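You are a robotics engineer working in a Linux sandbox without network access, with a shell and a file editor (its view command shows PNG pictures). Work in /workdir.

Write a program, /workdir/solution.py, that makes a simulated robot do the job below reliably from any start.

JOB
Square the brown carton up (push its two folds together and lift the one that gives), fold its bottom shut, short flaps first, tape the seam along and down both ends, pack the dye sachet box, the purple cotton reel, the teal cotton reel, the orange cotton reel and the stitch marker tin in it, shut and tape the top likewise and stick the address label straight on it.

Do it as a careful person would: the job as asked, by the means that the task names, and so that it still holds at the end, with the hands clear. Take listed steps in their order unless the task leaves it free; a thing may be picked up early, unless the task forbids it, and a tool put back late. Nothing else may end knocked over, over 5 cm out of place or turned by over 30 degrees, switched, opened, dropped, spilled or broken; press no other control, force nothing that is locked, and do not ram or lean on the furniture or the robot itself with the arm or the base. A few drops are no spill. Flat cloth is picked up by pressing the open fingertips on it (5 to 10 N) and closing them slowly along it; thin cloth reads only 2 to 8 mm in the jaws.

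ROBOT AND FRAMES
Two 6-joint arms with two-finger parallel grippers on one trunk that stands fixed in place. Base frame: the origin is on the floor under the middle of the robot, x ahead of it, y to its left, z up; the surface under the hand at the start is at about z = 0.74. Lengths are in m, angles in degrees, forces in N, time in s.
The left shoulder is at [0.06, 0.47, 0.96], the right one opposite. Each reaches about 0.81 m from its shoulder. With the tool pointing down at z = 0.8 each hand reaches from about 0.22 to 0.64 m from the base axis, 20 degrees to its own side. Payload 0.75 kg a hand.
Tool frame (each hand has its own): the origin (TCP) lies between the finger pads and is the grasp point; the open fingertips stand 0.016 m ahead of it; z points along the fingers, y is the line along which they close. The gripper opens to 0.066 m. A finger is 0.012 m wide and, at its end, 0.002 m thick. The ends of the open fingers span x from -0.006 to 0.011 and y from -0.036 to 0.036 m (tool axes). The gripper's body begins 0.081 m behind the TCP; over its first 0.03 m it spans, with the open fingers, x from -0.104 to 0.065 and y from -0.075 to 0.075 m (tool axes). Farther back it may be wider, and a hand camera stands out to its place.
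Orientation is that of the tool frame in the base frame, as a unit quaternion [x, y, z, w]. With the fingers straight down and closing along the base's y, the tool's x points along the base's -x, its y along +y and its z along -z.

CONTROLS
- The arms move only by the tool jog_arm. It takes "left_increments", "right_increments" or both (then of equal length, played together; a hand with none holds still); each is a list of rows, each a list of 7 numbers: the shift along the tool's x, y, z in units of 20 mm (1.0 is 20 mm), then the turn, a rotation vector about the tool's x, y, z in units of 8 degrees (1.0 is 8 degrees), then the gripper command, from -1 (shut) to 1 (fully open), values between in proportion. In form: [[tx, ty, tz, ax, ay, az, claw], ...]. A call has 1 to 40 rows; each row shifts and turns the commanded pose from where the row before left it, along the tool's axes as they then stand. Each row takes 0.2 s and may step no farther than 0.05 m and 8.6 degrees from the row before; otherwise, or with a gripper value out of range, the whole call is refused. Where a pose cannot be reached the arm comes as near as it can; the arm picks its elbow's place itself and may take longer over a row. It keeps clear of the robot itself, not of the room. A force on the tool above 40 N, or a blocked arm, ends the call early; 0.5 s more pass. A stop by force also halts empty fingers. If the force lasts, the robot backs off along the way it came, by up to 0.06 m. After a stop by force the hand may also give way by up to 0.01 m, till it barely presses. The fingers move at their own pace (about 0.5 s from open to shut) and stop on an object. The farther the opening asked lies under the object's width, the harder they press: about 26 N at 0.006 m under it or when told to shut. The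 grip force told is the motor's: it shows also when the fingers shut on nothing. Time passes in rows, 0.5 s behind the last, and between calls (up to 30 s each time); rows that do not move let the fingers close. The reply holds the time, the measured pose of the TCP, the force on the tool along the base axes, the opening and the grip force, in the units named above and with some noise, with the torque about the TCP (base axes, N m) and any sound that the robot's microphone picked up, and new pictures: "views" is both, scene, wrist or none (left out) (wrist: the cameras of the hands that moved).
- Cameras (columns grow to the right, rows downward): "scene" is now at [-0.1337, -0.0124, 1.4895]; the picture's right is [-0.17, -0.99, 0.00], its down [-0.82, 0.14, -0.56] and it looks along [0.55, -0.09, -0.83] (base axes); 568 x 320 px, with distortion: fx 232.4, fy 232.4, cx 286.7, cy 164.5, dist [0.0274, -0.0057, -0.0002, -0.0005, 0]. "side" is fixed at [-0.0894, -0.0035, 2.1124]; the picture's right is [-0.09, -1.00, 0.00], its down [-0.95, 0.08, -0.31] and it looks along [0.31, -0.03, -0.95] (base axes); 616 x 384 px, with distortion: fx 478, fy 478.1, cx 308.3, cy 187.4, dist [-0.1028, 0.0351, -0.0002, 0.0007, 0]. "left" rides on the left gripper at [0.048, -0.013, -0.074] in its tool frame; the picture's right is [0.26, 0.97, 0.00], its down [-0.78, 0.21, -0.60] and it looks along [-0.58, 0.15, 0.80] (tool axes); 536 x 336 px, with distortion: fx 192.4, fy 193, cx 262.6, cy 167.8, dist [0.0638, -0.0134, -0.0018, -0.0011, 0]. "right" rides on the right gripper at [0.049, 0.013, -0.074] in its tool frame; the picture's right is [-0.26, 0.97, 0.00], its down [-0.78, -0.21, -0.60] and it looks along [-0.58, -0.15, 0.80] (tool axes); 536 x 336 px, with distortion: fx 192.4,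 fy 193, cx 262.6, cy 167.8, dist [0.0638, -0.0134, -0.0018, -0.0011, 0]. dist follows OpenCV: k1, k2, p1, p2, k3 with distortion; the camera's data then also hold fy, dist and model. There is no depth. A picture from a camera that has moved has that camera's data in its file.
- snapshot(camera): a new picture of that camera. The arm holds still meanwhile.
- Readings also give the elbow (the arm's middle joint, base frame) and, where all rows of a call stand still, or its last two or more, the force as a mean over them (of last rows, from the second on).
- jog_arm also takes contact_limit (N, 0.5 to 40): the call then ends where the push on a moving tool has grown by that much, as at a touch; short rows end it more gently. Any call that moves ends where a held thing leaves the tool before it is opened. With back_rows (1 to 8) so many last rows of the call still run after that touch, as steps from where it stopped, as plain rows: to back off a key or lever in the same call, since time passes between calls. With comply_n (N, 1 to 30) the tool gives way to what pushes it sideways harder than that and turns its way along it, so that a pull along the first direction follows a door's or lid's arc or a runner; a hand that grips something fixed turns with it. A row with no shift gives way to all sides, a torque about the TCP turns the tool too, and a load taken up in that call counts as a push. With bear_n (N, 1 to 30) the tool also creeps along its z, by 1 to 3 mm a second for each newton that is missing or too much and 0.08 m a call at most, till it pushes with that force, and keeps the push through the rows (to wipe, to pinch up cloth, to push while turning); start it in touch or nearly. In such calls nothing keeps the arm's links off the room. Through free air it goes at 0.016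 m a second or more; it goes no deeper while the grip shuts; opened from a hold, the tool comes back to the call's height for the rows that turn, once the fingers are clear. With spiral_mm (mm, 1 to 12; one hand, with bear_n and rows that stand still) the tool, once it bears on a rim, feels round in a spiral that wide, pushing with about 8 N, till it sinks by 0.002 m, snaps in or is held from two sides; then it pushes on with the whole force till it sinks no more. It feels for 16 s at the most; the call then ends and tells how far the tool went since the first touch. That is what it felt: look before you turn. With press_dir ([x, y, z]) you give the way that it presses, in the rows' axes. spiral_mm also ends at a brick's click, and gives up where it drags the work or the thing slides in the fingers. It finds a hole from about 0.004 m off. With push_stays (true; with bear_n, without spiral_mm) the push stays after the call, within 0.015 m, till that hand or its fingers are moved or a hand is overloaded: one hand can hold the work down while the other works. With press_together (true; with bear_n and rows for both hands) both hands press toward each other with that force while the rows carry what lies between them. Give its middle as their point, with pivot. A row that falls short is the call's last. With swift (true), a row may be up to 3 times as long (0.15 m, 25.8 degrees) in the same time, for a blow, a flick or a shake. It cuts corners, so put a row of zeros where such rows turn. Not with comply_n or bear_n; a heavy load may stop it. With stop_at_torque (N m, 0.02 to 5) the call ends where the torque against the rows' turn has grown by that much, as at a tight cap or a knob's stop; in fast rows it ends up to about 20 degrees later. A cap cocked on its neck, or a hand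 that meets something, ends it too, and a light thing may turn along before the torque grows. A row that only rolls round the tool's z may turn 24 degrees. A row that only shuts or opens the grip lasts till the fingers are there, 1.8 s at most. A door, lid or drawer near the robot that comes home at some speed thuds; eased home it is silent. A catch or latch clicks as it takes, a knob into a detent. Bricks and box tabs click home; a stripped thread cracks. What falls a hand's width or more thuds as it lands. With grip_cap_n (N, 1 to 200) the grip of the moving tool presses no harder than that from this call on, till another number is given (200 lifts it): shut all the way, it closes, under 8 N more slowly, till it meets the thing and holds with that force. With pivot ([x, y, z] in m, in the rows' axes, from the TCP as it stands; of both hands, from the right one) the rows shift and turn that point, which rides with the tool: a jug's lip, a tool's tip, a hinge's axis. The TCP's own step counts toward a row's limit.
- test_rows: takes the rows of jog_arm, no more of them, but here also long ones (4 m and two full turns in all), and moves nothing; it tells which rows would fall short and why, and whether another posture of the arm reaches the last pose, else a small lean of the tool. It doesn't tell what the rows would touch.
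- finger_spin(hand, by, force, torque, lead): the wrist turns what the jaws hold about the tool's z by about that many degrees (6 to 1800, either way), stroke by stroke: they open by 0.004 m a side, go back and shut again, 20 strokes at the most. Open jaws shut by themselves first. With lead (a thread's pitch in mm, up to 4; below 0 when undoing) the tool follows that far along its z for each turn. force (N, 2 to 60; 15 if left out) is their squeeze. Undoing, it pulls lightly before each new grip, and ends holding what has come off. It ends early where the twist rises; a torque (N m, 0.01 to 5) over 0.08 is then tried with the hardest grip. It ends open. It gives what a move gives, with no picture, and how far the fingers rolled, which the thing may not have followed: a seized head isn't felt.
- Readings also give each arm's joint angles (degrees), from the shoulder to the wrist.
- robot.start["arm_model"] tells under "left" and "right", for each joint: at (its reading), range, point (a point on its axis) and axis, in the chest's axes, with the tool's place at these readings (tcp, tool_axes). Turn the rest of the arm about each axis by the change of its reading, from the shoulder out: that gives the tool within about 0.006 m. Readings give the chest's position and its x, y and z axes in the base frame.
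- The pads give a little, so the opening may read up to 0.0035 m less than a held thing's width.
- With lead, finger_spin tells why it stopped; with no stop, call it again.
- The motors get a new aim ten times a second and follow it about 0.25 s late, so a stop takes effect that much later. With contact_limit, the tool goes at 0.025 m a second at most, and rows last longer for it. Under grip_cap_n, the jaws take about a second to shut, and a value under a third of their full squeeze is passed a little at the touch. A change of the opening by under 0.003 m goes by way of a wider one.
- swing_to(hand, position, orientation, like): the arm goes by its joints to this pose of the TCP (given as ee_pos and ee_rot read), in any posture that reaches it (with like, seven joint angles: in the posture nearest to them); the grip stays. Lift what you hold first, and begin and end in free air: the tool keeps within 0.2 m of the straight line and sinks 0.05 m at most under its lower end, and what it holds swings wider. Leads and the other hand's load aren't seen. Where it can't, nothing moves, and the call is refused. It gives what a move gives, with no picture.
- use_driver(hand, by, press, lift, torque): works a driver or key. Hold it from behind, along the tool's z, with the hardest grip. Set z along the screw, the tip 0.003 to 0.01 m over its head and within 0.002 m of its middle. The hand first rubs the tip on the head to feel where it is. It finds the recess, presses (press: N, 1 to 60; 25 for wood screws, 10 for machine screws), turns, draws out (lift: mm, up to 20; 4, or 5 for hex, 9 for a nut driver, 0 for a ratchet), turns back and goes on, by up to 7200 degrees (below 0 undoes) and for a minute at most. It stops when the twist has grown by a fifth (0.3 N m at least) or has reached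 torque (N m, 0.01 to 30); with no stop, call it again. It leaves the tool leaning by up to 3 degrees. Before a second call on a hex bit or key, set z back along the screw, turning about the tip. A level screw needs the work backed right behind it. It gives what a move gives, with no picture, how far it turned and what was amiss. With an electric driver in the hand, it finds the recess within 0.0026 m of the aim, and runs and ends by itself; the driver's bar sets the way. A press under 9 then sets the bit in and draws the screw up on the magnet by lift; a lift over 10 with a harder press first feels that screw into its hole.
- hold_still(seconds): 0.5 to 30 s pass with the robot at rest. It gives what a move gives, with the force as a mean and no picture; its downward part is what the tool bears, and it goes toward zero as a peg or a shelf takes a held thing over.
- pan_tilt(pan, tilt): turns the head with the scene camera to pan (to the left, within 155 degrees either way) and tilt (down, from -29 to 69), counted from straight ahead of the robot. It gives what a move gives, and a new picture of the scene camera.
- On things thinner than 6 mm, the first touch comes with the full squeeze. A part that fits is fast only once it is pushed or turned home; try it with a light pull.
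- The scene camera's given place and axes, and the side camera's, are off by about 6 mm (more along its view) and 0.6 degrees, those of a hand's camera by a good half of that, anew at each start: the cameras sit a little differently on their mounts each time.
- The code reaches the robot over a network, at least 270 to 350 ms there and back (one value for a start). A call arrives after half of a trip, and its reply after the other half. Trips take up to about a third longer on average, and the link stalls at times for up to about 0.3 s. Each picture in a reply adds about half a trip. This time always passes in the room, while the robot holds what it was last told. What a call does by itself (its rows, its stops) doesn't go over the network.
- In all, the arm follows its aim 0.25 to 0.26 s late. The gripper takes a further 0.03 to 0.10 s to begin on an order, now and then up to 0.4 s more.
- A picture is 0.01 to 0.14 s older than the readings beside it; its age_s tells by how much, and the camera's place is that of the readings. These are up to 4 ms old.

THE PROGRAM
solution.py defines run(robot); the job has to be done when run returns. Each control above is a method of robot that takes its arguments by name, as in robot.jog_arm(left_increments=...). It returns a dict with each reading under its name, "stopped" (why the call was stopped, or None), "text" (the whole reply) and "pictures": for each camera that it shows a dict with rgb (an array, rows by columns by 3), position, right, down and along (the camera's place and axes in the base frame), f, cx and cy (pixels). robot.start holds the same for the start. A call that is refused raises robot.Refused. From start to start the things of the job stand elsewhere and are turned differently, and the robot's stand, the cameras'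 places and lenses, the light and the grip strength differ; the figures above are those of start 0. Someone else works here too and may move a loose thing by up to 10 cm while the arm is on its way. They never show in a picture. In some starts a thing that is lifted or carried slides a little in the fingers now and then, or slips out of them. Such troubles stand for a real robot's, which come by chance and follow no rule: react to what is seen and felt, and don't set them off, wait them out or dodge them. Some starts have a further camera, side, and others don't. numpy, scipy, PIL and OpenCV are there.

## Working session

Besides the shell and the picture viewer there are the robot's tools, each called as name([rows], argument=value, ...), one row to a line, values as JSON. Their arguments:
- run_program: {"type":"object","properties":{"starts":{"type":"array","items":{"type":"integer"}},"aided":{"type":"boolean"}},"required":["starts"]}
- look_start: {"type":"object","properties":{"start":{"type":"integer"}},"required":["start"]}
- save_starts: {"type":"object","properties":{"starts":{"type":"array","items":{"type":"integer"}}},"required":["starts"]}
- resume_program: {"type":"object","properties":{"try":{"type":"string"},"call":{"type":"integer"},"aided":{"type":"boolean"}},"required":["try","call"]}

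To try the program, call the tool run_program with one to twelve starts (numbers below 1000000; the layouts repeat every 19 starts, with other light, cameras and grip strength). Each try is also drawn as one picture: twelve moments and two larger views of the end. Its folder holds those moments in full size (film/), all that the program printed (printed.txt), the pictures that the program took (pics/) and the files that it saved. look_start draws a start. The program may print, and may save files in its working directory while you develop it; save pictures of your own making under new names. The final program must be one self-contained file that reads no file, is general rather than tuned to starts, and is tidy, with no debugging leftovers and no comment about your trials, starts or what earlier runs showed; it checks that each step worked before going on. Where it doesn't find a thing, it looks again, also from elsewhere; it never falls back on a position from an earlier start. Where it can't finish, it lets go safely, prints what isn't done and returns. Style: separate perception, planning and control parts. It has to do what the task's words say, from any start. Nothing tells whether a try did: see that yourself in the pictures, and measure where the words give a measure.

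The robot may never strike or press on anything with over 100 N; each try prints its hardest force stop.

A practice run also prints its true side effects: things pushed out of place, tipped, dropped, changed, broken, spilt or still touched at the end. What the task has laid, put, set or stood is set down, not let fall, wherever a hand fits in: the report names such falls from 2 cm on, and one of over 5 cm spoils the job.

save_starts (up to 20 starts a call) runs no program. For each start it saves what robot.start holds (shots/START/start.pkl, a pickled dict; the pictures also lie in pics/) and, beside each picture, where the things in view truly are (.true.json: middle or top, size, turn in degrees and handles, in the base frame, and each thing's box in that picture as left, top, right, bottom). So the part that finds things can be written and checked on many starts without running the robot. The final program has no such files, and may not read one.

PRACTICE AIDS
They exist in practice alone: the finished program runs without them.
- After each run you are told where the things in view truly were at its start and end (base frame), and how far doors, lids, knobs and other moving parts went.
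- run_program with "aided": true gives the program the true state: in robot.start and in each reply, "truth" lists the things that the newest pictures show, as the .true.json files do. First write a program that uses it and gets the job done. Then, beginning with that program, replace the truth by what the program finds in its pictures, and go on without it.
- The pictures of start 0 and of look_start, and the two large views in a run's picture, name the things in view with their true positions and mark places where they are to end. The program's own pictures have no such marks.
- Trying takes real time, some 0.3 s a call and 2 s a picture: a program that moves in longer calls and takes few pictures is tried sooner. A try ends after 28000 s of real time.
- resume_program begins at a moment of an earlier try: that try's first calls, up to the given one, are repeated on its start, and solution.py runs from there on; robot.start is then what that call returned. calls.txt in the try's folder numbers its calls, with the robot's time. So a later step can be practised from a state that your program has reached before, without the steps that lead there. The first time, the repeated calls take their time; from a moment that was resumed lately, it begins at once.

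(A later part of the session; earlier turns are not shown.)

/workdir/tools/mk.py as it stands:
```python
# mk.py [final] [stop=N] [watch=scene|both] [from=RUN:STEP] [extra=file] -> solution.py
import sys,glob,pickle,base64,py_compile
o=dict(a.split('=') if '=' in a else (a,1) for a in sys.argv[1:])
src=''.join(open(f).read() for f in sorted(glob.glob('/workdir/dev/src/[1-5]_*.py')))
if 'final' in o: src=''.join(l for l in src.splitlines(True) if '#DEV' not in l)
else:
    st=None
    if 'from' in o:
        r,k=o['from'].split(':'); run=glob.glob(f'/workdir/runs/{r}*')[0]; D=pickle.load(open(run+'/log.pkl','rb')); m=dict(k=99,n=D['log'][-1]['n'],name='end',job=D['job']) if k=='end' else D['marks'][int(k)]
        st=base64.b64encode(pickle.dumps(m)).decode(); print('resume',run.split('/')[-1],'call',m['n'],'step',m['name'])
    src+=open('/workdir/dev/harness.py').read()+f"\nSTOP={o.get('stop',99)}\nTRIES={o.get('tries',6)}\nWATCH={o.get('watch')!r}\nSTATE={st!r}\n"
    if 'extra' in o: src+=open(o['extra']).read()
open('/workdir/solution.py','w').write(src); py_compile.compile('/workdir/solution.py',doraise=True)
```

```bash
cd /workdir; cat dev/src/3_planning.py | sed -n 420,802p
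```

```text
        return margin
    hand = hand_points(opening)
    passed = np.vstack([apply(step, hand) for step in (pose, pose @ shift(z=-0.03), hover(pose), shift(z=0.03) @ pose, shift(z=0.06) @ pose)])
    above_table = apply(pose, hand[hand[:, 2] < -0.04])[:, 2].min() - TABLE - 0.006
    return min(min(clearance(passed, obstacles), above_table) / 0.006, margin / 4)


def item_grasp(side, name, place, tilt, obstacles):
    """The pose that takes a thing with the most room for a hand and its joints, and its ease."""
    yaws = (0, 180) if name in TURNS else range(0, 360, 15)
    poses = [place @ turn(Z, yaw) @ item_grip(name, tilt) for yaw in yaws]
    return max(((pose, min(grasp_ease(side, pose, wide_enough(name), obstacles), 4)) for pose in poses),
               key=lambda entry: entry[1] - abs(joints_for(side, entry[0])[5]) / 400)


def packing_way(carton, name):
    """The poses that take a thing from above the flaps down to its slot."""
    along, across, height, yaw, tilt = SLOTS[name]
    floor = carton.pose @ shift(z=-WALL / 2 - CARD / 2)
    return [floor @ placed(x, across, z, yaw) @ item_grip(name, tilt)
            for x, z in ((min(along, -0.02), WALL + FLAP + 0.012), (along, height + 0.06), (along, height))]


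# ---- Taping --------------------------------------------------------------------------
# The right hand draws the gun from the carton's +x end to its -x end.

GUN_WEIGHT, GUN_CENTRE = 4.5, np.array([0.03, 0.0, 0.0])


def handle_grip(slant):
    """The TCP's pose in the gun's frame, the fingers slanted towards the roller."""
    return aimed((-0.055, GUN_HANDLE[1], -0.008), sin(slant) * X - cos(slant) * Z, X)


# Lifted, the gun sinks in the fingers until its handle lies against the hand.
HANGING_GRIP = handle_grip(49)


def gun_grasp(place, obstacles):
    """The TCP's pose on the lying gun that is nearest to the hanging grip."""
    for slant, askew in sorted(grid((44, 35, 25, 15, 5), (0, -5, 5, -10, 10, -14, 14)), key=lambda pair: 2 * abs(pair[1]) - pair[0]):
        grip = handle_grip(slant)
        pose = place @ shift(z=GUN_SIZE[2] / 2) @ placed(*origin(grip), askew) @ shift(*-origin(grip)) @ grip
        if path_margin("right", between(shift(z=0.17) @ pose, pose, 8)) > 3 and clearance(arm_points("right", joints_for("right", pose), hand_points()), obstacles) > 0.012:
            return pose
    raise Unreachable("the right hand cannot grasp the tape gun")


def gun_view(place, grasp):
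    """Where the hand's camera has the gun in view before it is taken."""
    return shift(*0.04 * place[:3, 0] + 0.15 * Z) @ grasp


def way_off(name, place, grasp):
    """The poses that take the open hand from a thing to where its camera has it in view."""
    if name == "tape gun":
        return [shift(z=0.07) @ grasp, gun_view(place, grasp)]
    return [grasp @ shift(z=-0.04), hover(grasp)]


def gun_load(grip):
    def drum(centre, radius, half, count):
        return np.array([centre + (radius * cos(angle), radius * sin(angle), side)
                         for angle in np.arange(count) * 360 / count for side in (-half, half)])

    outline = np.vstack([grid((-0.15, -0.1), (-0.028, -0.006), (-0.016, 0.016)), drum(GUN_HUB, ROLL_RADIUS, 0.025, 12),
                         drum(GUN_ROLLER, ROLLER_RADIUS, 0.028, 6), [(0.09, -0.052, -0.029)]])
    return Load(GUN_WEIGHT, apply(inverse(grip), GUN_CENTRE), apply(inverse(grip), outline))


def roller_goal(rim, grip, along, height, lean, push=(0.0, 0.0), aside=0.0):
    """The roller's axle across the seam; the handle leans forward from upright; push is along and up."""
    gun = aimed((along, aside, height), -Y, sin(lean) * X - cos(lean) * Z) @ shift(*-GUN_ROLLER)
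    return Goal(gun @ grip, np.array([push[0], 0, push[1]]), apply(inverse(grip), GUN_ROLLER)).within(rim)


def roller_goals(rim, grip, stages):
    return [roller_goal(rim, grip, *stage) for stage in stages]


TAPE_BESIDE = (0.12, 0.03, 0, (0, 0), -0.16)
TAPE_READY = [(0.145, -0.01, 0, (0, 0), -0.11), (0.145, -0.035, -2)]
TAPE_FAR_WALL = [(0.135, -0.045, -4), (0.128, -0.045, -4, (-9, 0)), (0.128, 0.0, -4, (-9, 0))]
TAPE_FAR_HALF = [(0.127, 0.012, -2, (-5, 0)), (0.122, 0.022, 2, (-1, 0)), (0.104, 0.02, 6), (0.102, 0.015, 8, (-1, -10)),
                 (0.06, 0.015, 14, (-1, -10)), (0.0, 0.015, 16, (-1, -10))]
TAPE_NEAR_HALF = [(-0.115, 0.015, 20, (-1, -10)), (-0.14, 0.012, 26, (0, -3))]
TAPE_NEAR_WALL = [(-0.145, 0.005, 47), (-0.138, 0.0, 54), (-0.128, 0.0, 57, (9, -1)), (-0.128, -0.04, 57, (9, 0))]
TAPE_CUT = [(-0.126, -0.048, 38, (12, 0))]
TAPE_LEAVE = [(-0.135, -0.05, 40), (-0.15, -0.04, 40), (-0.15, 0.05, 35)]


def seam_hold(rim, along=-0.075):
    """Holds both long flaps down near the end where the tape finishes."""
    return [press_goal(rim, np.array([along, 0, height]), X, 45, force)
            for height, force in ((0.1, 0), (0.06, 0), (0.0, 16))]


def side_hold(rim):
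    """Holds the carton beside the gun's way."""
    return [press_goal(rim, np.array([-0.01, aside, height]), -Y, 50, force)
            for aside, height, force in ((0.09, 0.05, 0), (0.06, 0.015, 0), (0.06, 0.0, 20))]


# ---- The label -----------------------------------------------------------------------
# Its frame has x from the end that stands out of the feeder to the other end.

LABEL_ON_RIM = shift(y=0.03)
PINCHED = 0.014 - LABEL_LENGTH / 2
LABEL_DROOP = 15


def label_goals(frame, askew, stages):
    """The left hand's fingers above one another; a stage gives their tips' place along and above the label, their pitch and the opening."""
    return [Goal(shift(along, 0, height) @ turn(Z, askew) @ fingertips((0, 0, 0), cos(pitch) * X - sin(pitch) * Z, -Y), opening=opening).within(frame)
            for along, height, pitch, opening in stages]


LABEL_APPROACH = [(PINCHED - 0.04, 0.06, 19, 0.02), (PINCHED - 0.03, 0, 19, 0.02)]
LABEL_PINCH = [(PINCHED, 0, 19, 0.02)] + [(PINCHED, 0, 19, 0.0)] * 4
LABEL_PEEL = [(PINCHED - 0.005, 0.02, 19, 0.0), (PINCHED - 0.01, 0.05, 19, 0.0), (PINCHED - 0.03, 0.11, 15, 0.0)]
LABEL_ARRIVE = [(-0.034, 0.1, 15, 0.0), (-0.034, 0.06, 15, 0.0)]
LABEL_LAY = [(-0.034, 0.044, 15, 0.0), (-0.039, 0.03, 17, 0.0), (-0.0425, 0.016, 21, 0.0), (PINCHED, 0.007, 26, 0.0)]
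LABEL_LEAVE = [(PINCHED, 0.01, 26, 0.008)] * 3 + [(-0.072, 0.012, 31, 0.008), (-0.085, 0.03, 34, 0.008), (-0.09, 0.07, 30, 0.008)]
LABEL_LOAD = Load(0.0, np.zeros(3), grid((-0.038, 0.038), (0, 0.03), (0.06, 0.11)))


def held_label(frame, askew, stage):
    """Where the label hangs while the hand is at a stage."""
    along, height, pitch, _ = stage
    return frame @ shift(along, 0, height) @ turn(apply(turn(Z, askew), Y), pitch + LABEL_DROOP) @ shift(-PINCHED)


def smoothing_goals(side, frame, stages):
    """A hand's fingertips side by side on the label; a stage gives their place towards the hand's end, their height and their force."""
    end, lean = -OUTWARD[side], {"left": 45, "right": 36}[side]
    return [replace(press_goal(frame, np.array([end * along, 0, height]), -end * X, lean, force), opening=0.045)
            for along, height, force in stages]


SMOOTH_READY = [(0.11, 0.07, 0)]
SMOOTH_DOWN = [(0.018, 0.06, 0), (0.018, 0.012, 0)]
SMOOTH_TOUCH, SMOOTH_HOLD = [(0.018, 0, 0)], [(0.018, 0, 18)]
SMOOTH_RUB = [(0.018, 0, 6), (0.059, 0, 6), (0.059, 0.012, 0), (0.018, 0.012, 0)]


# ---- Choosing the places of the work -------------------------------------------------

@dataclass(frozen=True)
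class Sweep:
    """What some work needs round its place: the hands' poses, and points that hands, gun and carton pass through."""
    paths: list
    points: np.ndarray

    @classmethod
    def of(cls, cartons, *works, held=()):
        """Each work is a path of goals for one hand or both; held lists the points of what the right one holds in the last."""
        paths, points = [], [place_points(carton.panels(), *edge_points(carton.panels(), 0.02)[:2]) for carton in cartons]
        for work in works:
            for side, goals in work.items():
                paths.append((side, [goal.pose for goal in goals]))
                for row in straight_rows({side: goals[0]}, {side: goals}, (0.03, 12))[side]:
                    points.append(apply(row.pose, hand_points(row.opening or 0.0)))
                    if work is works[-1] and len(held):
                        points.append(apply(row.pose, held))
        points = np.vstack(points)
        return cls(paths, points[np.unique(np.round(points / 0.012), axis=0, return_index=True)[1]])

    def margin(self, place):
        return min(path_margin(side, [place @ pose for pose in poses]) for side, poses in self.paths)

    def room(self, place, obstacles):
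        return clearance(apply(place, self.points), obstacles)


@cache
def squaring_sweep():
    bed = np.eye(4)
    tube = lying_carton(bed, 87)
    return Sweep.of([lying_carton(bed, skew) for skew in (FLAT_SKEW, 45, 87)],
                    fold_goals(bed, sum(unfolding(FLAT_SKEW), []) + FOLD_LEAVE),
                    wall_goals(standing_up(tube, tube)[0]))


def on_table(upper, lower):
    """The standing carton, in the frame of its place."""
    carton = replace(standing_carton(np.eye(4), lower), upper=upper)
    return replace(carton, pose=shift(z=-TABLE) @ carton.pose)


@cache
def packing_sweep():
    tube, upright, spread = on_table((0,) * 4, (0,) * 4), on_table((0,) * 4, SHUT), on_table((-80, 0, -80, 0), SHUT)
    slots = [{"left": [Goal(pose) for pose in packing_way(upright, name)]} for name in ITEMS]
    return Sweep.of([tube, upright, spread], wall_goals(standing_up(tube, tube)[-1]), wall_goals(turning_upright(upright, upright)[-1]),
                    spreading_goals(upright.rim, sum(long_flap_spread(), [])), *slots,
                    *(short_flap_goals(sum(short_flap_fold(carton.rim), [])) for carton in (tube, upright)))


@cache
def taping_sweep(bottom_up):
    carton = on_table(SHUT, (0,) * 4 if bottom_up else SHUT)
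    rim = carton.rim
    works = [short_flap_goals(short_flap_carry(rim, rim)[1]), long_flap_goals(rim, sum(long_flap_fold(0 if bottom_up else SPREAD), [])),
             {"left": seam_hold(rim)}, {"left": side_hold(rim)}]
    if bottom_up:
        works.append(wall_goals(turning_upright(carton, carton)[0]))
    stages = [TAPE_BESIDE] + TAPE_READY + TAPE_FAR_WALL + TAPE_FAR_HALF + TAPE_NEAR_HALF + TAPE_NEAR_WALL + TAPE_CUT + TAPE_LEAVE
    return Sweep.of([carton], *works, {"right": roller_goals(rim, HANGING_GRIP, stages)}, held=gun_load(HANGING_GRIP).points)


@cache
def peeling_sweep(askew):
    return Sweep.of([], {"left": label_goals(shift(z=LABEL_HEIGHT - TABLE), askew, LABEL_APPROACH + LABEL_PINCH + LABEL_PEEL)})


@cache
def labelling_sweep(askew):
    carton = on_table(SHUT, SHUT)
    label = carton.rim @ LABEL_ON_RIM
    return Sweep.of([carton], {"left": label_goals(label, askew, LABEL_ARRIVE + LABEL_LAY + LABEL_LEAVE)},
                    {"left": smoothing_goals("left", label, SMOOTH_DOWN + SMOOTH_RUB)},
                    {"right": smoothing_goals("right", label, SMOOTH_READY + SMOOTH_DOWN + SMOOTH_RUB)})


def flat_outline(bed):
    return apply(bed, grid(np.linspace(0.001 - HALF_LENGTH, 2 * HALF_WIDTH + HALF_LENGTH, 20), np.linspace(-1, 1, 14) * (WALL / 2 + FLAP), (CARD,)))


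def footprint(place):
    return apply(place, grid(np.linspace(-1, 1, 12) * HALF_LENGTH, np.linspace(-1, 1, 9) * HALF_WIDTH, (0.02,)))


def overhang(place, table):
    return max(0.0, table.corners()[:, 0].min() - footprint(place)[:, 0].min())


def best_place(sweep, candidates, fixed, cost):
    """The place at the least cost among those that leave the joints and the sweep the most room."""
    def merit(place):
        ease = min(sweep.margin(place) / 6, 1)
        return -np.inf if ease < 0 else min(ease, sweep.room(place, fixed) / 0.018) - cost(place)
    best = max(candidates, key=merit)
    if sweep.margin(best) < 0:
        raise Unreachable("there is no place on the table where both arms can work")
    return best


def places_on(xs, ys, yaws):
    return [placed(x, y, TABLE, yaw) for x, y, yaw in grid(xs, ys, yaws)]


@dataclass(frozen=True)
class Stations:
    """Where the carton is squared, where it is stood and packed, and where its bottom and its top are taped."""
    bed: np.ndarray
    pack: np.ndarray
    bottom: np.ndarray
    top: np.ndarray

    def busy(self, bed=None):
        """The points near the table that the work passes through; bed is where the carton lies, if it still does."""
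        points = [apply(self.pack, packing_sweep().points), apply(self.bottom, taping_sweep(True).points)]
        points += [footprint(place) for place in between(self.pack, self.bottom, 6)]
        if bed is not None:
            points += [apply(self.bed, squaring_sweep().points), flat_outline(blend(bed, self.bed, 0.5)), flat_outline(self.bed)]
        points = np.vstack(points)
        return points[points[:, 2] < TABLE + REEL[2] + 0.015]


def choose_bed(bed, places):
    """Where the flat carton is best squared: where it lies, if that will do."""
    fixed = bulks(places, *ITEMS) + [BASE_PLATE]
    beds = [bed] + places_on(np.arange(0.315, 0.45, 0.01), np.arange(-0.19, 0.06, 0.02), (-90,))
    return best_place(squaring_sweep(), beds, fixed, lambda place: 0.45 * (place is not bed) + 0.5 * apart(place, bed)[0])


def choose_stations(bed, places, table):
    fixed = bulks(places, *ITEMS) + [BASE_PLATE]
    pack = best_place(packing_sweep(), places_on(np.arange(0.28, 0.345, 0.01), np.arange(-0.03, 0.025, 0.01), (-97, -90, -84)), fixed,
                      lambda place: 4 * overhang(place, table) + 2 * origin(place)[1])
    candidates = places_on(np.arange(0.31, 0.365, 0.005), np.arange(-0.115, -0.05, 0.01), (-42, -39, -36, -33))
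    bottom, top = (best_place(taping_sweep(bottom_up), candidates, fixed, lambda place: overhang(place, table) + origin(place)[1])
                   for bottom_up in (True, False))
    return Stations(choose_bed(bed, places), pack, bottom, top)


def choose_labelling(place, places, table):
    """How far askew the fingers take the label, and where the carton stands meanwhile: at its present place, if that will do."""
    fixed, feeder = bulks(places) + [BASE_PLATE], places["address label"]

    def merit(option):
        askew, spot = option
        peeling, labelling = peeling_sweep(askew), labelling_sweep(askew)
        ease = min(peeling.margin(feeder) / 6, peeling.room(feeder, [block(spot, (2 * HALF_LENGTH, 2 * HALF_WIDTH, WALL + 2 * CARD))]) / 0.02, 1)
        if ease > 0:
            ease = min(ease, labelling.margin(spot) / 6, labelling.room(spot, fixed) / 0.012)
        return ease - abs(askew) / 80 - 0.3 * (spot is not place) - 0.5 * apart(spot, place)[0] - 4 * overhang(spot, table)

    spots = [place] + places_on(np.arange(0.3, 0.39, 0.02), np.arange(-0.27, -0.06, 0.02), (heading(place),))
    return max(itertools.product(range(10, -41, -10), spots), key=merit)


# ---- Moving things out of the way ----------------------------------------------------

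TILTS = (0, -12, 12, -24, 24, -35, 35, -45, -6, 6, -18, 18, -30, 30, -40, 21, -21)
AMPLE = 2


@dataclass(frozen=True)
class Transfer:
    """A thing to be moved to a spot, by which hand at what tilt, and how easily it is taken."""
    name: str
    spot: np.ndarray
    side: str
    tilt: float
    ease: float


@dataclass(frozen=True)
class Clearing:
    """Plans where the things wait: out of the busy points, and where they can be taken for packing."""
    busy: np.ndarray
    table: Box
    carton: Box
    open_carton: Box

    def fine(self, name, places, ease=1.3):
        """Whether a thing can stay where it is."""
        packed = list(ITEMS)[:list(ITEMS).index(name) + 1]
        around = bulks(places, *packed) + [BASE_PLATE, self.open_carton]
        return (clearance(self.busy, bulk(name, places[name])) > 0.008
                and item_grasp("left", name, places[name], SLOTS[name][4], around)[1] >= ease)

    def spots(self, name, places, for_good):
        """Free places for a thing, those with room all round first; for good, they are clear of the work."""
        near, left = self.table.corners()[:, 0].min(), self.table.corners()[:, 1].max()
        others, spots = bulks(places, name) + [self.carton], []
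        best = np.array([0.35, 0.2 if for_good else 0.0, TABLE])
        for spot in places_on(np.arange(near + 0.015, 0.6, 0.015), np.arange(left - 0.03, best[1] - 0.2, -0.015), (0, 45, 90, 135) if name in TURNS else (0,)):
            outline = apply(spot, grid((-1, 0, 1), (-1, 0, 1), (0.1, 0.5)) * ITEMS[name] * (0.5, 0.5, 1))
            gaps = np.array([clearance(self.busy, bulk(name, spot)) - 0.018 if for_good else 1, clearance(outline, others) - 0.008,
                             left - outline[:, 1].max(), outline[:, 0].min() - near + 0.015])
            if gaps.min() > 0:
                spots.append((np.minimum(gaps, 0.022).sum() - 0.03 * length(origin(spot) - best), spot))
        return [spot for _, spot in sorted(spots, key=lambda entry: -entry[0])][:80]

    def transfer(self, side, name, places):
        """The left hand puts a thing where it is fine; the right one puts it where the left one can take it with ease."""
        around = bulks(places, name) + [BASE_PLATE, self.carton]
        eases = {}
        for tilt in TILTS:
            eases[tilt] = min(item_grasp(side, name, places[name], tilt, around)[1], AMPLE)
            if list(eases.values()).count(AMPLE) == 3:
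                break
        tilts = [tilt for tilt in sorted(eases, key=lambda tilt: -eases[tilt]) if eases[tilt] > 0][:3]
        good = [other for other in ITEMS if other in places and other != name and self.fine(other, places)]

        def serves(spot):
            after = {**places, name: spot}
            if side == "right":
                return item_grasp("left", name, spot, 0, around)[1] >= AMPLE
            return all(self.fine(other, after) for other in [name] + good if length(origin(after[other]) - origin(spot)) < 0.16)

        for spot in filter(serves, self.spots(name, places, side == "left") if tilts else []):
            for tilt in tilts:
                if item_grasp(side, name, spot, tilt, around)[1] >= 1.2:
                    return Transfer(name, spot, side, tilt, eases[tilt])
        return None

    def next_transfer(self, places):
        """The thing to move next; None if none need or can be moved."""
        misplaced = [name for name in ITEMS if name in places and not self.fine(name, places, 0.8)]
        options = {}
        for name in misplaced:
            options["left", name] = self.transfer("left", name, places)
            if options["left", name] and options["left", name].ease >= AMPLE:
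                return options["left", name]
        if max((option.ease for option in options.values() if option), default=0) < 1.3:
            for name in misplaced:
                around = bulks(places, name) + [BASE_PLATE, self.carton]
                if all(item_grasp("left", name, places[name], tilt, around)[1] < 1.3 for tilt in TILTS):
                    options["right", name] = self.transfer("right", name, places)
        return max(filter(None, options.values()), key=lambda option: option.ease, default=None)
```

```bash
cd /workdir; cat dev/src/4_control.py; cat dev/harness.py; cat tools/q.sh
```

```text
# ======================================================================================
# Control
# ======================================================================================

# The joints are soft: degrees by which they give way under the arm's own weight, under
# friction, and for each newton metre that the tool exerts.
SAG = np.array([0.0, 1.68, 1.8, 5.9, 1.14, 0.0])
FRICTION = np.array([0.16, 0.21, 0.17, 0.17, 0.14, 0.12])
LOAD_FRICTION = np.array([0.0, 0.97, 0.71, 0.0, 1.3, 0.0])
SOFTNESS = np.array([0.74, 0.2, 0.2, 0.7, 0.3, 4.0])

ROW_SHIFT, ROW_TURN, CALL_ROWS = 0.02, 8.0, 40
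LONGEST_ROW = (0.048, 8.3)


def lever(axes, points, place, force):
    """The torque about each joint of a force at a place."""
    return np.sum(np.cross(place - points, force) * axes, axis=1)


class Hand:
    """One arm: where it is meant to be, and the command that brings its soft joints there.

    The offsets of its joints hold everywhere. The trim, found by its readings, and the bias,
    found by touch, hold for the work at hand.
    """

    def __init__(self, side):
        self.side = side
        self.offsets = np.zeros(6)
        self.goal = None
        self.joints = None
        self.commanded = None
        self.sense = np.zeros(6)
        self.trim = np.zeros(6)
        self.bias = np.zeros(3)
        self.load = None

    def yield_of(self, joints, goal):
        """Degrees by which each joint stays behind its command, and its band of friction."""
        pose, axes, points = chain(self.side, joints)
        weight = (1.155 * lever(axes, points, points[2], -Z) * (np.arange(6) < 2)
                  + 0.064 * lever(axes, points, points[3], -Z)
                  + lever(axes, points, points[3] + 0.1 * pose[:3, 2], -Z))
        torque = lever(axes, points, apply(pose, goal.contact), goal.push)
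        if self.load is not None:
            torque += lever(axes, points, apply(pose, self.load.centre), self.load.weight * Z)
        return SOFTNESS * torque - SAG * weight, FRICTION + LOAD_FRICTION * np.abs(weight)

    def command(self, goal):
        """Makes a goal the present one and returns the pose to command for it."""
        joints = joints_for(self.side, goal.pose)
        self.sense = np.clip(self.sense + 5 * (joints - self.joints), -1, 1)
        self.goal, self.joints = goal, joints
        behind, friction = self.yield_of(joints, goal)
        return shift(*self.bias) @ tool_pose(self.side, joints - self.offsets + behind + self.sense * friction + self.trim)


class Arms:
    """Moves both arms along paths of goals, given in true base coordinates."""

    def __init__(self, robot):
        self.robot = robot
        self.reading = robot.start
        self.hands = {side: Hand(side) for side in SIDES}
        self.sounds = []
        for side, hand in self.hands.items():
            hand.goal = Goal(self.pose(side), opening=FULL_OPENING)
            self._adopt_reading(side)

    # ---- Readings

    def read_pose(self, side):
        pose = shift(*self.reading[f"{side}_ee_pos"])
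        pose[:3, :3] = Rotation.from_quat(self.reading[f"{side}_ee_rot"]).as_matrix()
        return pose

    def pose(self, side):
        """Where the TCP truly is."""
        hand = self.hands[side]
        return shift(*-hand.bias) @ tool_pose(side, joints_for(side, self.read_pose(side)) + hand.offsets)

    def goal(self, side):
        return self.hands[side].goal

    def opening(self, side):
        return self.reading[f"{side}_opening"]

    def snapshot(self, camera):
        """A new picture, and the joint readings of the arm that carries its camera."""
        reply = self.robot.snapshot(camera=camera)
        joints = joints_for(camera, self.read_pose(camera)) if camera in SIDES else None
        return reply["pictures"][camera], joints

    # ---- Moves

    def turn_head(self, pan, tilt):
        self._call(self.robot.pan_tilt, pan=pan, tilt=tilt)

    def wait(self, seconds):
        self._call(self.robot.hold_still, seconds=seconds)

    def swing(self, side, pose):
        """Lets the robot find its own way through free air to a pose."""
        hand = self.hands[side]
        hand.joints, hand.sense, hand.trim = joints_for(side, pose), np.zeros(6), np.zeros(6)
        target = hand.command(Goal(pose, opening=hand.goal.opening))
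        self._call(self.robot.swing_to, hand=side, position=origin(target).tolist(),
                   orientation=Rotation.from_matrix(target[:3, :3]).as_quat().tolist(),
                   like=np.insert(hand.joints, 2, 0.0).tolist())
        hand.commanded = target

    def move(self, pace=BRISK, **paths):
        """Moves one hand or both in straight lines through the given goals or poses."""
        self._play(straight_rows({side: self.goal(side) for side in paths}, {side: goals_of(side, path) for side, path in paths.items()}, pace))

    def travel(self, obstacles, **poses):
        """Moves one hand or both by their joints, round the obstacles and a hand that stays."""
        for side, hand in self.hands.items():
            if side in poses:
                hand.trim, hand.bias = np.zeros(6), np.zeros(3)
            else:
                obstacles = obstacles + hand_bulk(hand.goal.pose) + (hand.load.bulk(hand.goal.pose) if hand.load else [])
        self._play({side: joint_rows(side, self.goal(side), within_reach(side, pose), obstacles, self.hands[side].load)
                    for side, pose in poses.items()})

    def grip(self, rows=4, **openings):
        self._play({side: [replace(self.goal(side), opening=opening)] * rows for side, opening in openings.items()})

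    def settle(self, *sides):
        """Trims the commands of hands in free air until they read as being at their goals."""
        for _ in range(3):
            off = [side for side in sides if apart(self.pose(side), self.goal(side).pose)[0] > 0.0025]
            if not off:
                return
            for side in off:
                hand = self.hands[side]
                error = np.clip(hand.joints - joints_for(side, self.pose(side)), -1.5, 1.5)
                hand.trim += error
                hand.sense = np.where(np.abs(error) > 0.12, np.sign(error), hand.sense)
            self._play({side: [self.goal(side)] * 2 for side in off})

    def touch(self, **goals):
        """Lowers the hands till they stop following, and takes their goals to be at that height."""
        for side in goals:
            self.hands[side].bias = 0.004 * Z
        self.move(GENTLE, **goals)
        free = list(goals)
        for _ in range(8):
            heights = {side: origin(self.read_pose(side))[2] for side in free}
            for side in free:
                self.hands[side].bias -= 0.0025 * Z
            self._play({side: [self.goal(side)] for side in free})
            free = [side for side in free if heights[side] - origin(self.read_pose(side))[2] > 0.001]
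            if not free:
                break
        else:
            raise Failure("the fingers did not meet what they were to touch")
        for side in goals:
            self.hands[side].bias += (origin(self.pose(side)) - origin(self.goal(side).pose))[2] * Z
        say("      touch", *(f"{side[0]} {1000 * self.hands[side].bias[2]:.1f}" for side in goals))  #DEV

    def _adopt_reading(self, side):
        """Takes the pose that a hand reads as its goal and command."""
        hand = self.hands[side]
        hand.bias = np.zeros(3)
        hand.goal = Goal(self.pose(side), opening=hand.goal.opening)
        hand.joints, hand.commanded = joints_for(side, hand.goal.pose), self.read_pose(side)
        hand.sense, hand.trim = np.zeros(6), np.zeros(6)

    def _call(self, control, **arguments):
        try:
            self.reading = control(**arguments)
        except self.robot.Refused as refusal:
            raise Unreachable(f"the robot refused a move ({refusal})") from refusal
        for line in self.reading["text"].splitlines():
            if line.startswith("heard:"):
                self.sounds += [sound.strip() for sound in line[len("heard:"):].split(",")]

    def _play(self, rows):
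        """Plays one goal per row for each hand, split further where the robot's limits ask for it."""
        for side, goals in rows.items():
            check_path(side, [goal.pose for goal in goals], self.hands[side].joints)
        increments = {side: [] for side in rows}
        for index in range(max(map(len, rows.values()))):
            goals = {side: path[min(index, len(path) - 1)] for side, path in rows.items()}
            spans = {side: (self.hands[side].commanded, self.hands[side].command(goal)) for side, goal in goals.items()}
            parts = int(max(np.max(np.divide(apart(*span), LONGEST_ROW)) for span in spans.values())) + 1
            for side, (start, end) in spans.items():
                stops = [blend(start, end, part / parts) for part in range(parts + 1)]
                for step in (inverse(a) @ b for a, b in itertools.pairwise(stops)):
                    claw = np.clip(2 * goals[side].opening / FULL_OPENING - 1, -1, 1)
                    increments[side].append([*origin(step) / ROW_SHIFT, *twist(step) / ROW_TURN, claw])
                self.hands[side].commanded = end
        for first in range(0, len(increments[next(iter(rows))]), CALL_ROWS):
            self._call(self.robot.jog_arm, **{f"{side}_increments": np.array(table[first:first + CALL_ROWS]).tolist()
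                                              for side, table in increments.items()})
            if self.reading["stopped"] or "out of reach" in self.reading["text"]:
                self._recover()

    def _recover(self):
        """After a move that ended early, makes both hands stay where they are."""
        reason = self.reading["stopped"] or "a pose was out of reach"
        for side in SIDES:
            self._adopt_reading(side)
        for side in SIDES:
            try:
                self.swing(side, self.goal(side).pose)
            except Unreachable:
                self._adopt_reading(side)
        raise Failure(reason.split(";")[0])


# ---- development harness (not part of the final program) ----
import pickle, base64, traceback, sys, time as _time, builtins
np.set_printoptions(precision=4, suppress=True, linewidth=220)
_LOG = open("log.txt", "w")
def say(*a):
    _LOG.write(" ".join(str(x) for x in a) + "\n"); _LOG.flush()
def _pack(o):
    if isinstance(o, (_Rec,)): return None
    if isinstance(o, dict): return {k: _pack(v) for k, v in o.items() if k != "pictures"}
    if isinstance(o, (list, tuple, set)): return type(o)(_pack(v) for v in o)
    if type(o).__name__ in globals() and hasattr(o, "__dict__"): return {"__c": type(o).__name__, "d": _pack(vars(o))}
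    return o
def _unpack(o):
    if isinstance(o, dict) and "__c" in o:
        x = object.__new__(globals()[o["__c"]]); x.__dict__.update(_unpack(o["d"])); return x
    if isinstance(o, dict): return {k: _unpack(v) for k, v in o.items()}
    if isinstance(o, (list, tuple, set)): return type(o)(_unpack(v) for v in o)
    return o
def _carton(T):
    o = [n[13:].replace(" flap", "").replace("bottom", "B").replace("top", "T").replace(" wall", "W").replace("front", "f").replace("back", "b").replace("left", "l").replace("right", "r").replace(" ", "") + "=%.0f" % t["now"] for n, t in T.items() if n.startswith("brown carton ") and "now" in t and abs(t["now"]) > 1.5]
    c, i = T.get("brown carton"), T.get("brown carton inside")
    return (f"in {i['top']} yaw {i['yaw']} " if i else "") + (f"tilt {c['tilt']} " if c else "") + " ".join(sorted(o))
class _Rec:
    def __init__(s, robot, n):
        s.robot, s.start, s.Refused, s.n, s.log, s.job, s.last = robot, robot.start, robot.Refused, n, [], None, robot.start
    def __getattr__(s, name):
        def call(**kw):
            if WATCH and name == "jog_arm": kw.setdefault("views", WATCH)
            s.n += 1
            try: r = getattr(s.robot, name)(**kw)
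            except s.Refused as e: say(s.n, "REFUSED", name, e); raise
            s.last = r
            f = sys._getframe(1); where = []
            while f and len(where) < 2:
                if not f.f_code.co_qualname.startswith(("Arms", "run", "_", "<")) and "<" not in f.f_code.co_name: where.append(f"{f.f_code.co_name}:{f.f_lineno}")
                f = f.f_back
            pics = {c: dict(p, rgb=cv2.imencode(".png", p["rgb"])[1].tobytes()) for c, p in (r.get("pictures") or {}).items()}
            job = s.job
            s.log.append(dict(n=s.n, name=name, where=where, r={k: v for k, v in r.items() if k != "pictures"}, pics=pics,
                              cal=job and _pack(job.calibration), goal=job and {h: _pack(job.arms.goal(h)) for h in SIDES}))
            if ("survey" in str(where) or where[0].startswith("travel") or name == "snapshot" and not WATCH) and not r.get("stopped") and "out of reach" not in r["text"]: return r
            line = f"{s.n} t{r.get('time_s',0):.0f} {where[0] if where else ''} {name[:4]}"
            if name == "snapshot": line += " " + kw["camera"]
            for h in SIDES:
                if job and (h + "_increments" in kw or kw.get("hand") == h):
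                    job.arms.reading = r; p, g = job.arms.pose(h), job.arms.goal(h).pose
                    line += f" | {h[0]} {np.round(origin(p), 3)} e{np.round((origin(p) - origin(g)) * 1000).astype(int)} r{apart(p, g)[1]:.1f}"
                    if job.arms.goal(h).push.any(): line += f" F{np.round(r[h + '_wrist_force']).astype(int)} T{length(r[h + '_wrist_torque']):.2f}"
                    if job.arms.goal(h).opening < 0.065: line += f" o{r[h + '_opening']:.4f}"
            say(line)
            for l in r["text"].split("\n"):
                if not l.startswith(("time_s", "left_", "right_", "chest", "head", "left joints", "right joints", "stops so")) and l.strip() and l not in ("stopped: None", "taken"): say("    TEXT", l[:200])
            T = {t["name"]: t for t in r.get("truth", [])}
            if pics and T and "survey" not in str(where) and _carton(T) not in ("", getattr(s, "_said", None)): s._said = _carton(T); say("      TRUE", s._said)
            return r
        call.__name__ = name
        return call
def print(*a):
    say("PRINT", *a); builtins.print(*a)
def run(robot):
    state = _unpack(pickle.loads(base64.b64decode(STATE))) if STATE else None
    rec = _Rec(robot, state["n"] if state else 0); marks = {}
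    if state:
        job = state["job"]; job.arms.robot = rec; job.arms.reading = robot.start
        for k, v in vars(Job(rec)).items(): job.__dict__.setdefault(k, v)
    else: job = Job(rec)
    rec.job = job
    try:
        for k, (name, step) in enumerate(job.steps() + [("end", lambda: None)]):
            if state and k < state["k"]: continue
            marks[k] = dict(k=k, n=rec.n, name=name, job=_pack(job))
            if k >= STOP: break
            say(f"== {k} {name} (call {rec.n})"); job.persist(step, TRIES)
        if "extra" in globals():
            extra(job); marks[99] = dict(k=99, n=rec.n, name="extra", job=_pack(job))
    except Exception as e:
        say("EXC", type(e).__name__, str(e)[:130], "@", " ".join(f"{x.name}:{x.lineno}" for x in traceback.extract_tb(e.__traceback__)[2:]))
    finally:
        pickle.dump(dict(log=rec.log, marks=marks, job=_pack(job)), open("log.pkl", "wb"))
def gun_state(job):
    if not job.arms.robot.start.get("truth"): return say("   >>", job.arms.sounds)
    job.look("right"); g = {t["name"]: t for t in job.arms.robot.last.get("truth", [])}.get("red tape gun")
    if not g: return say("   >>", job.arms.sounds)
    d = np.array(g["handles"][0]) - g["centre"]; G0 = job.arms.pose("right") @ inverse(job.gun_grip)
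    def res(x):
        G = spin(x) @ G0
        return np.r_[(G[:3, :3] @ [-0.0934, -0.017, 0] - d) * 1000, np.degrees(np.arccos(np.clip(G[2, 2], -1, 1))) - g["tilt"], wrap(heading(G) - g["yaw"]) * np.hypot(G[0, 0], G[1, 0]) * 0.5]
    G = spin(least_squares(res, np.zeros(3) + 0.1).x) @ G0; G[:3, 3] = np.array(g["centre"])
    i = {t["name"]: t for t in job.arms.robot.last.get("truth", [])}.get("brown carton inside")
    L = inverse(job.carton.rim) @ G; B = inverse(job.carton.rim) @ G0
    say("   >> roller", np.round(apply(L, GUN_ROLLER) * 1000).astype(int), "believed", np.round(apply(B, GUN_ROLLER) * 1000).astype(int), "lean %.0f" % np.degrees(np.arctan2(L[0, 0], -L[2, 0])), job.arms.sounds)
# q.sh run from-step [to-step] : compact log (no call lines unless V=1)
f=$(ls -d /workdir/runs/$1*|head -1)/log.txt
awk -v a="$2" -v b="${3:-99}" '/^== /{on=($2>=a && $2<=b)} on||/^EXC/' $f | { [ -n "$V" ] && cat || grep -v "^[0-9]"; } | cut -c1-${W:-200}
```

```bash
cd /workdir; python3 tools/mk.py tries=4; ls runs | tail -5; df -h /workdir | tail -1; du -sh runs
```

```text
074_start6
074_start7
075_start4
076_start4
077_start4
/dev/vda        252G  3.9G   78G   5% /
2.1G	runs
```

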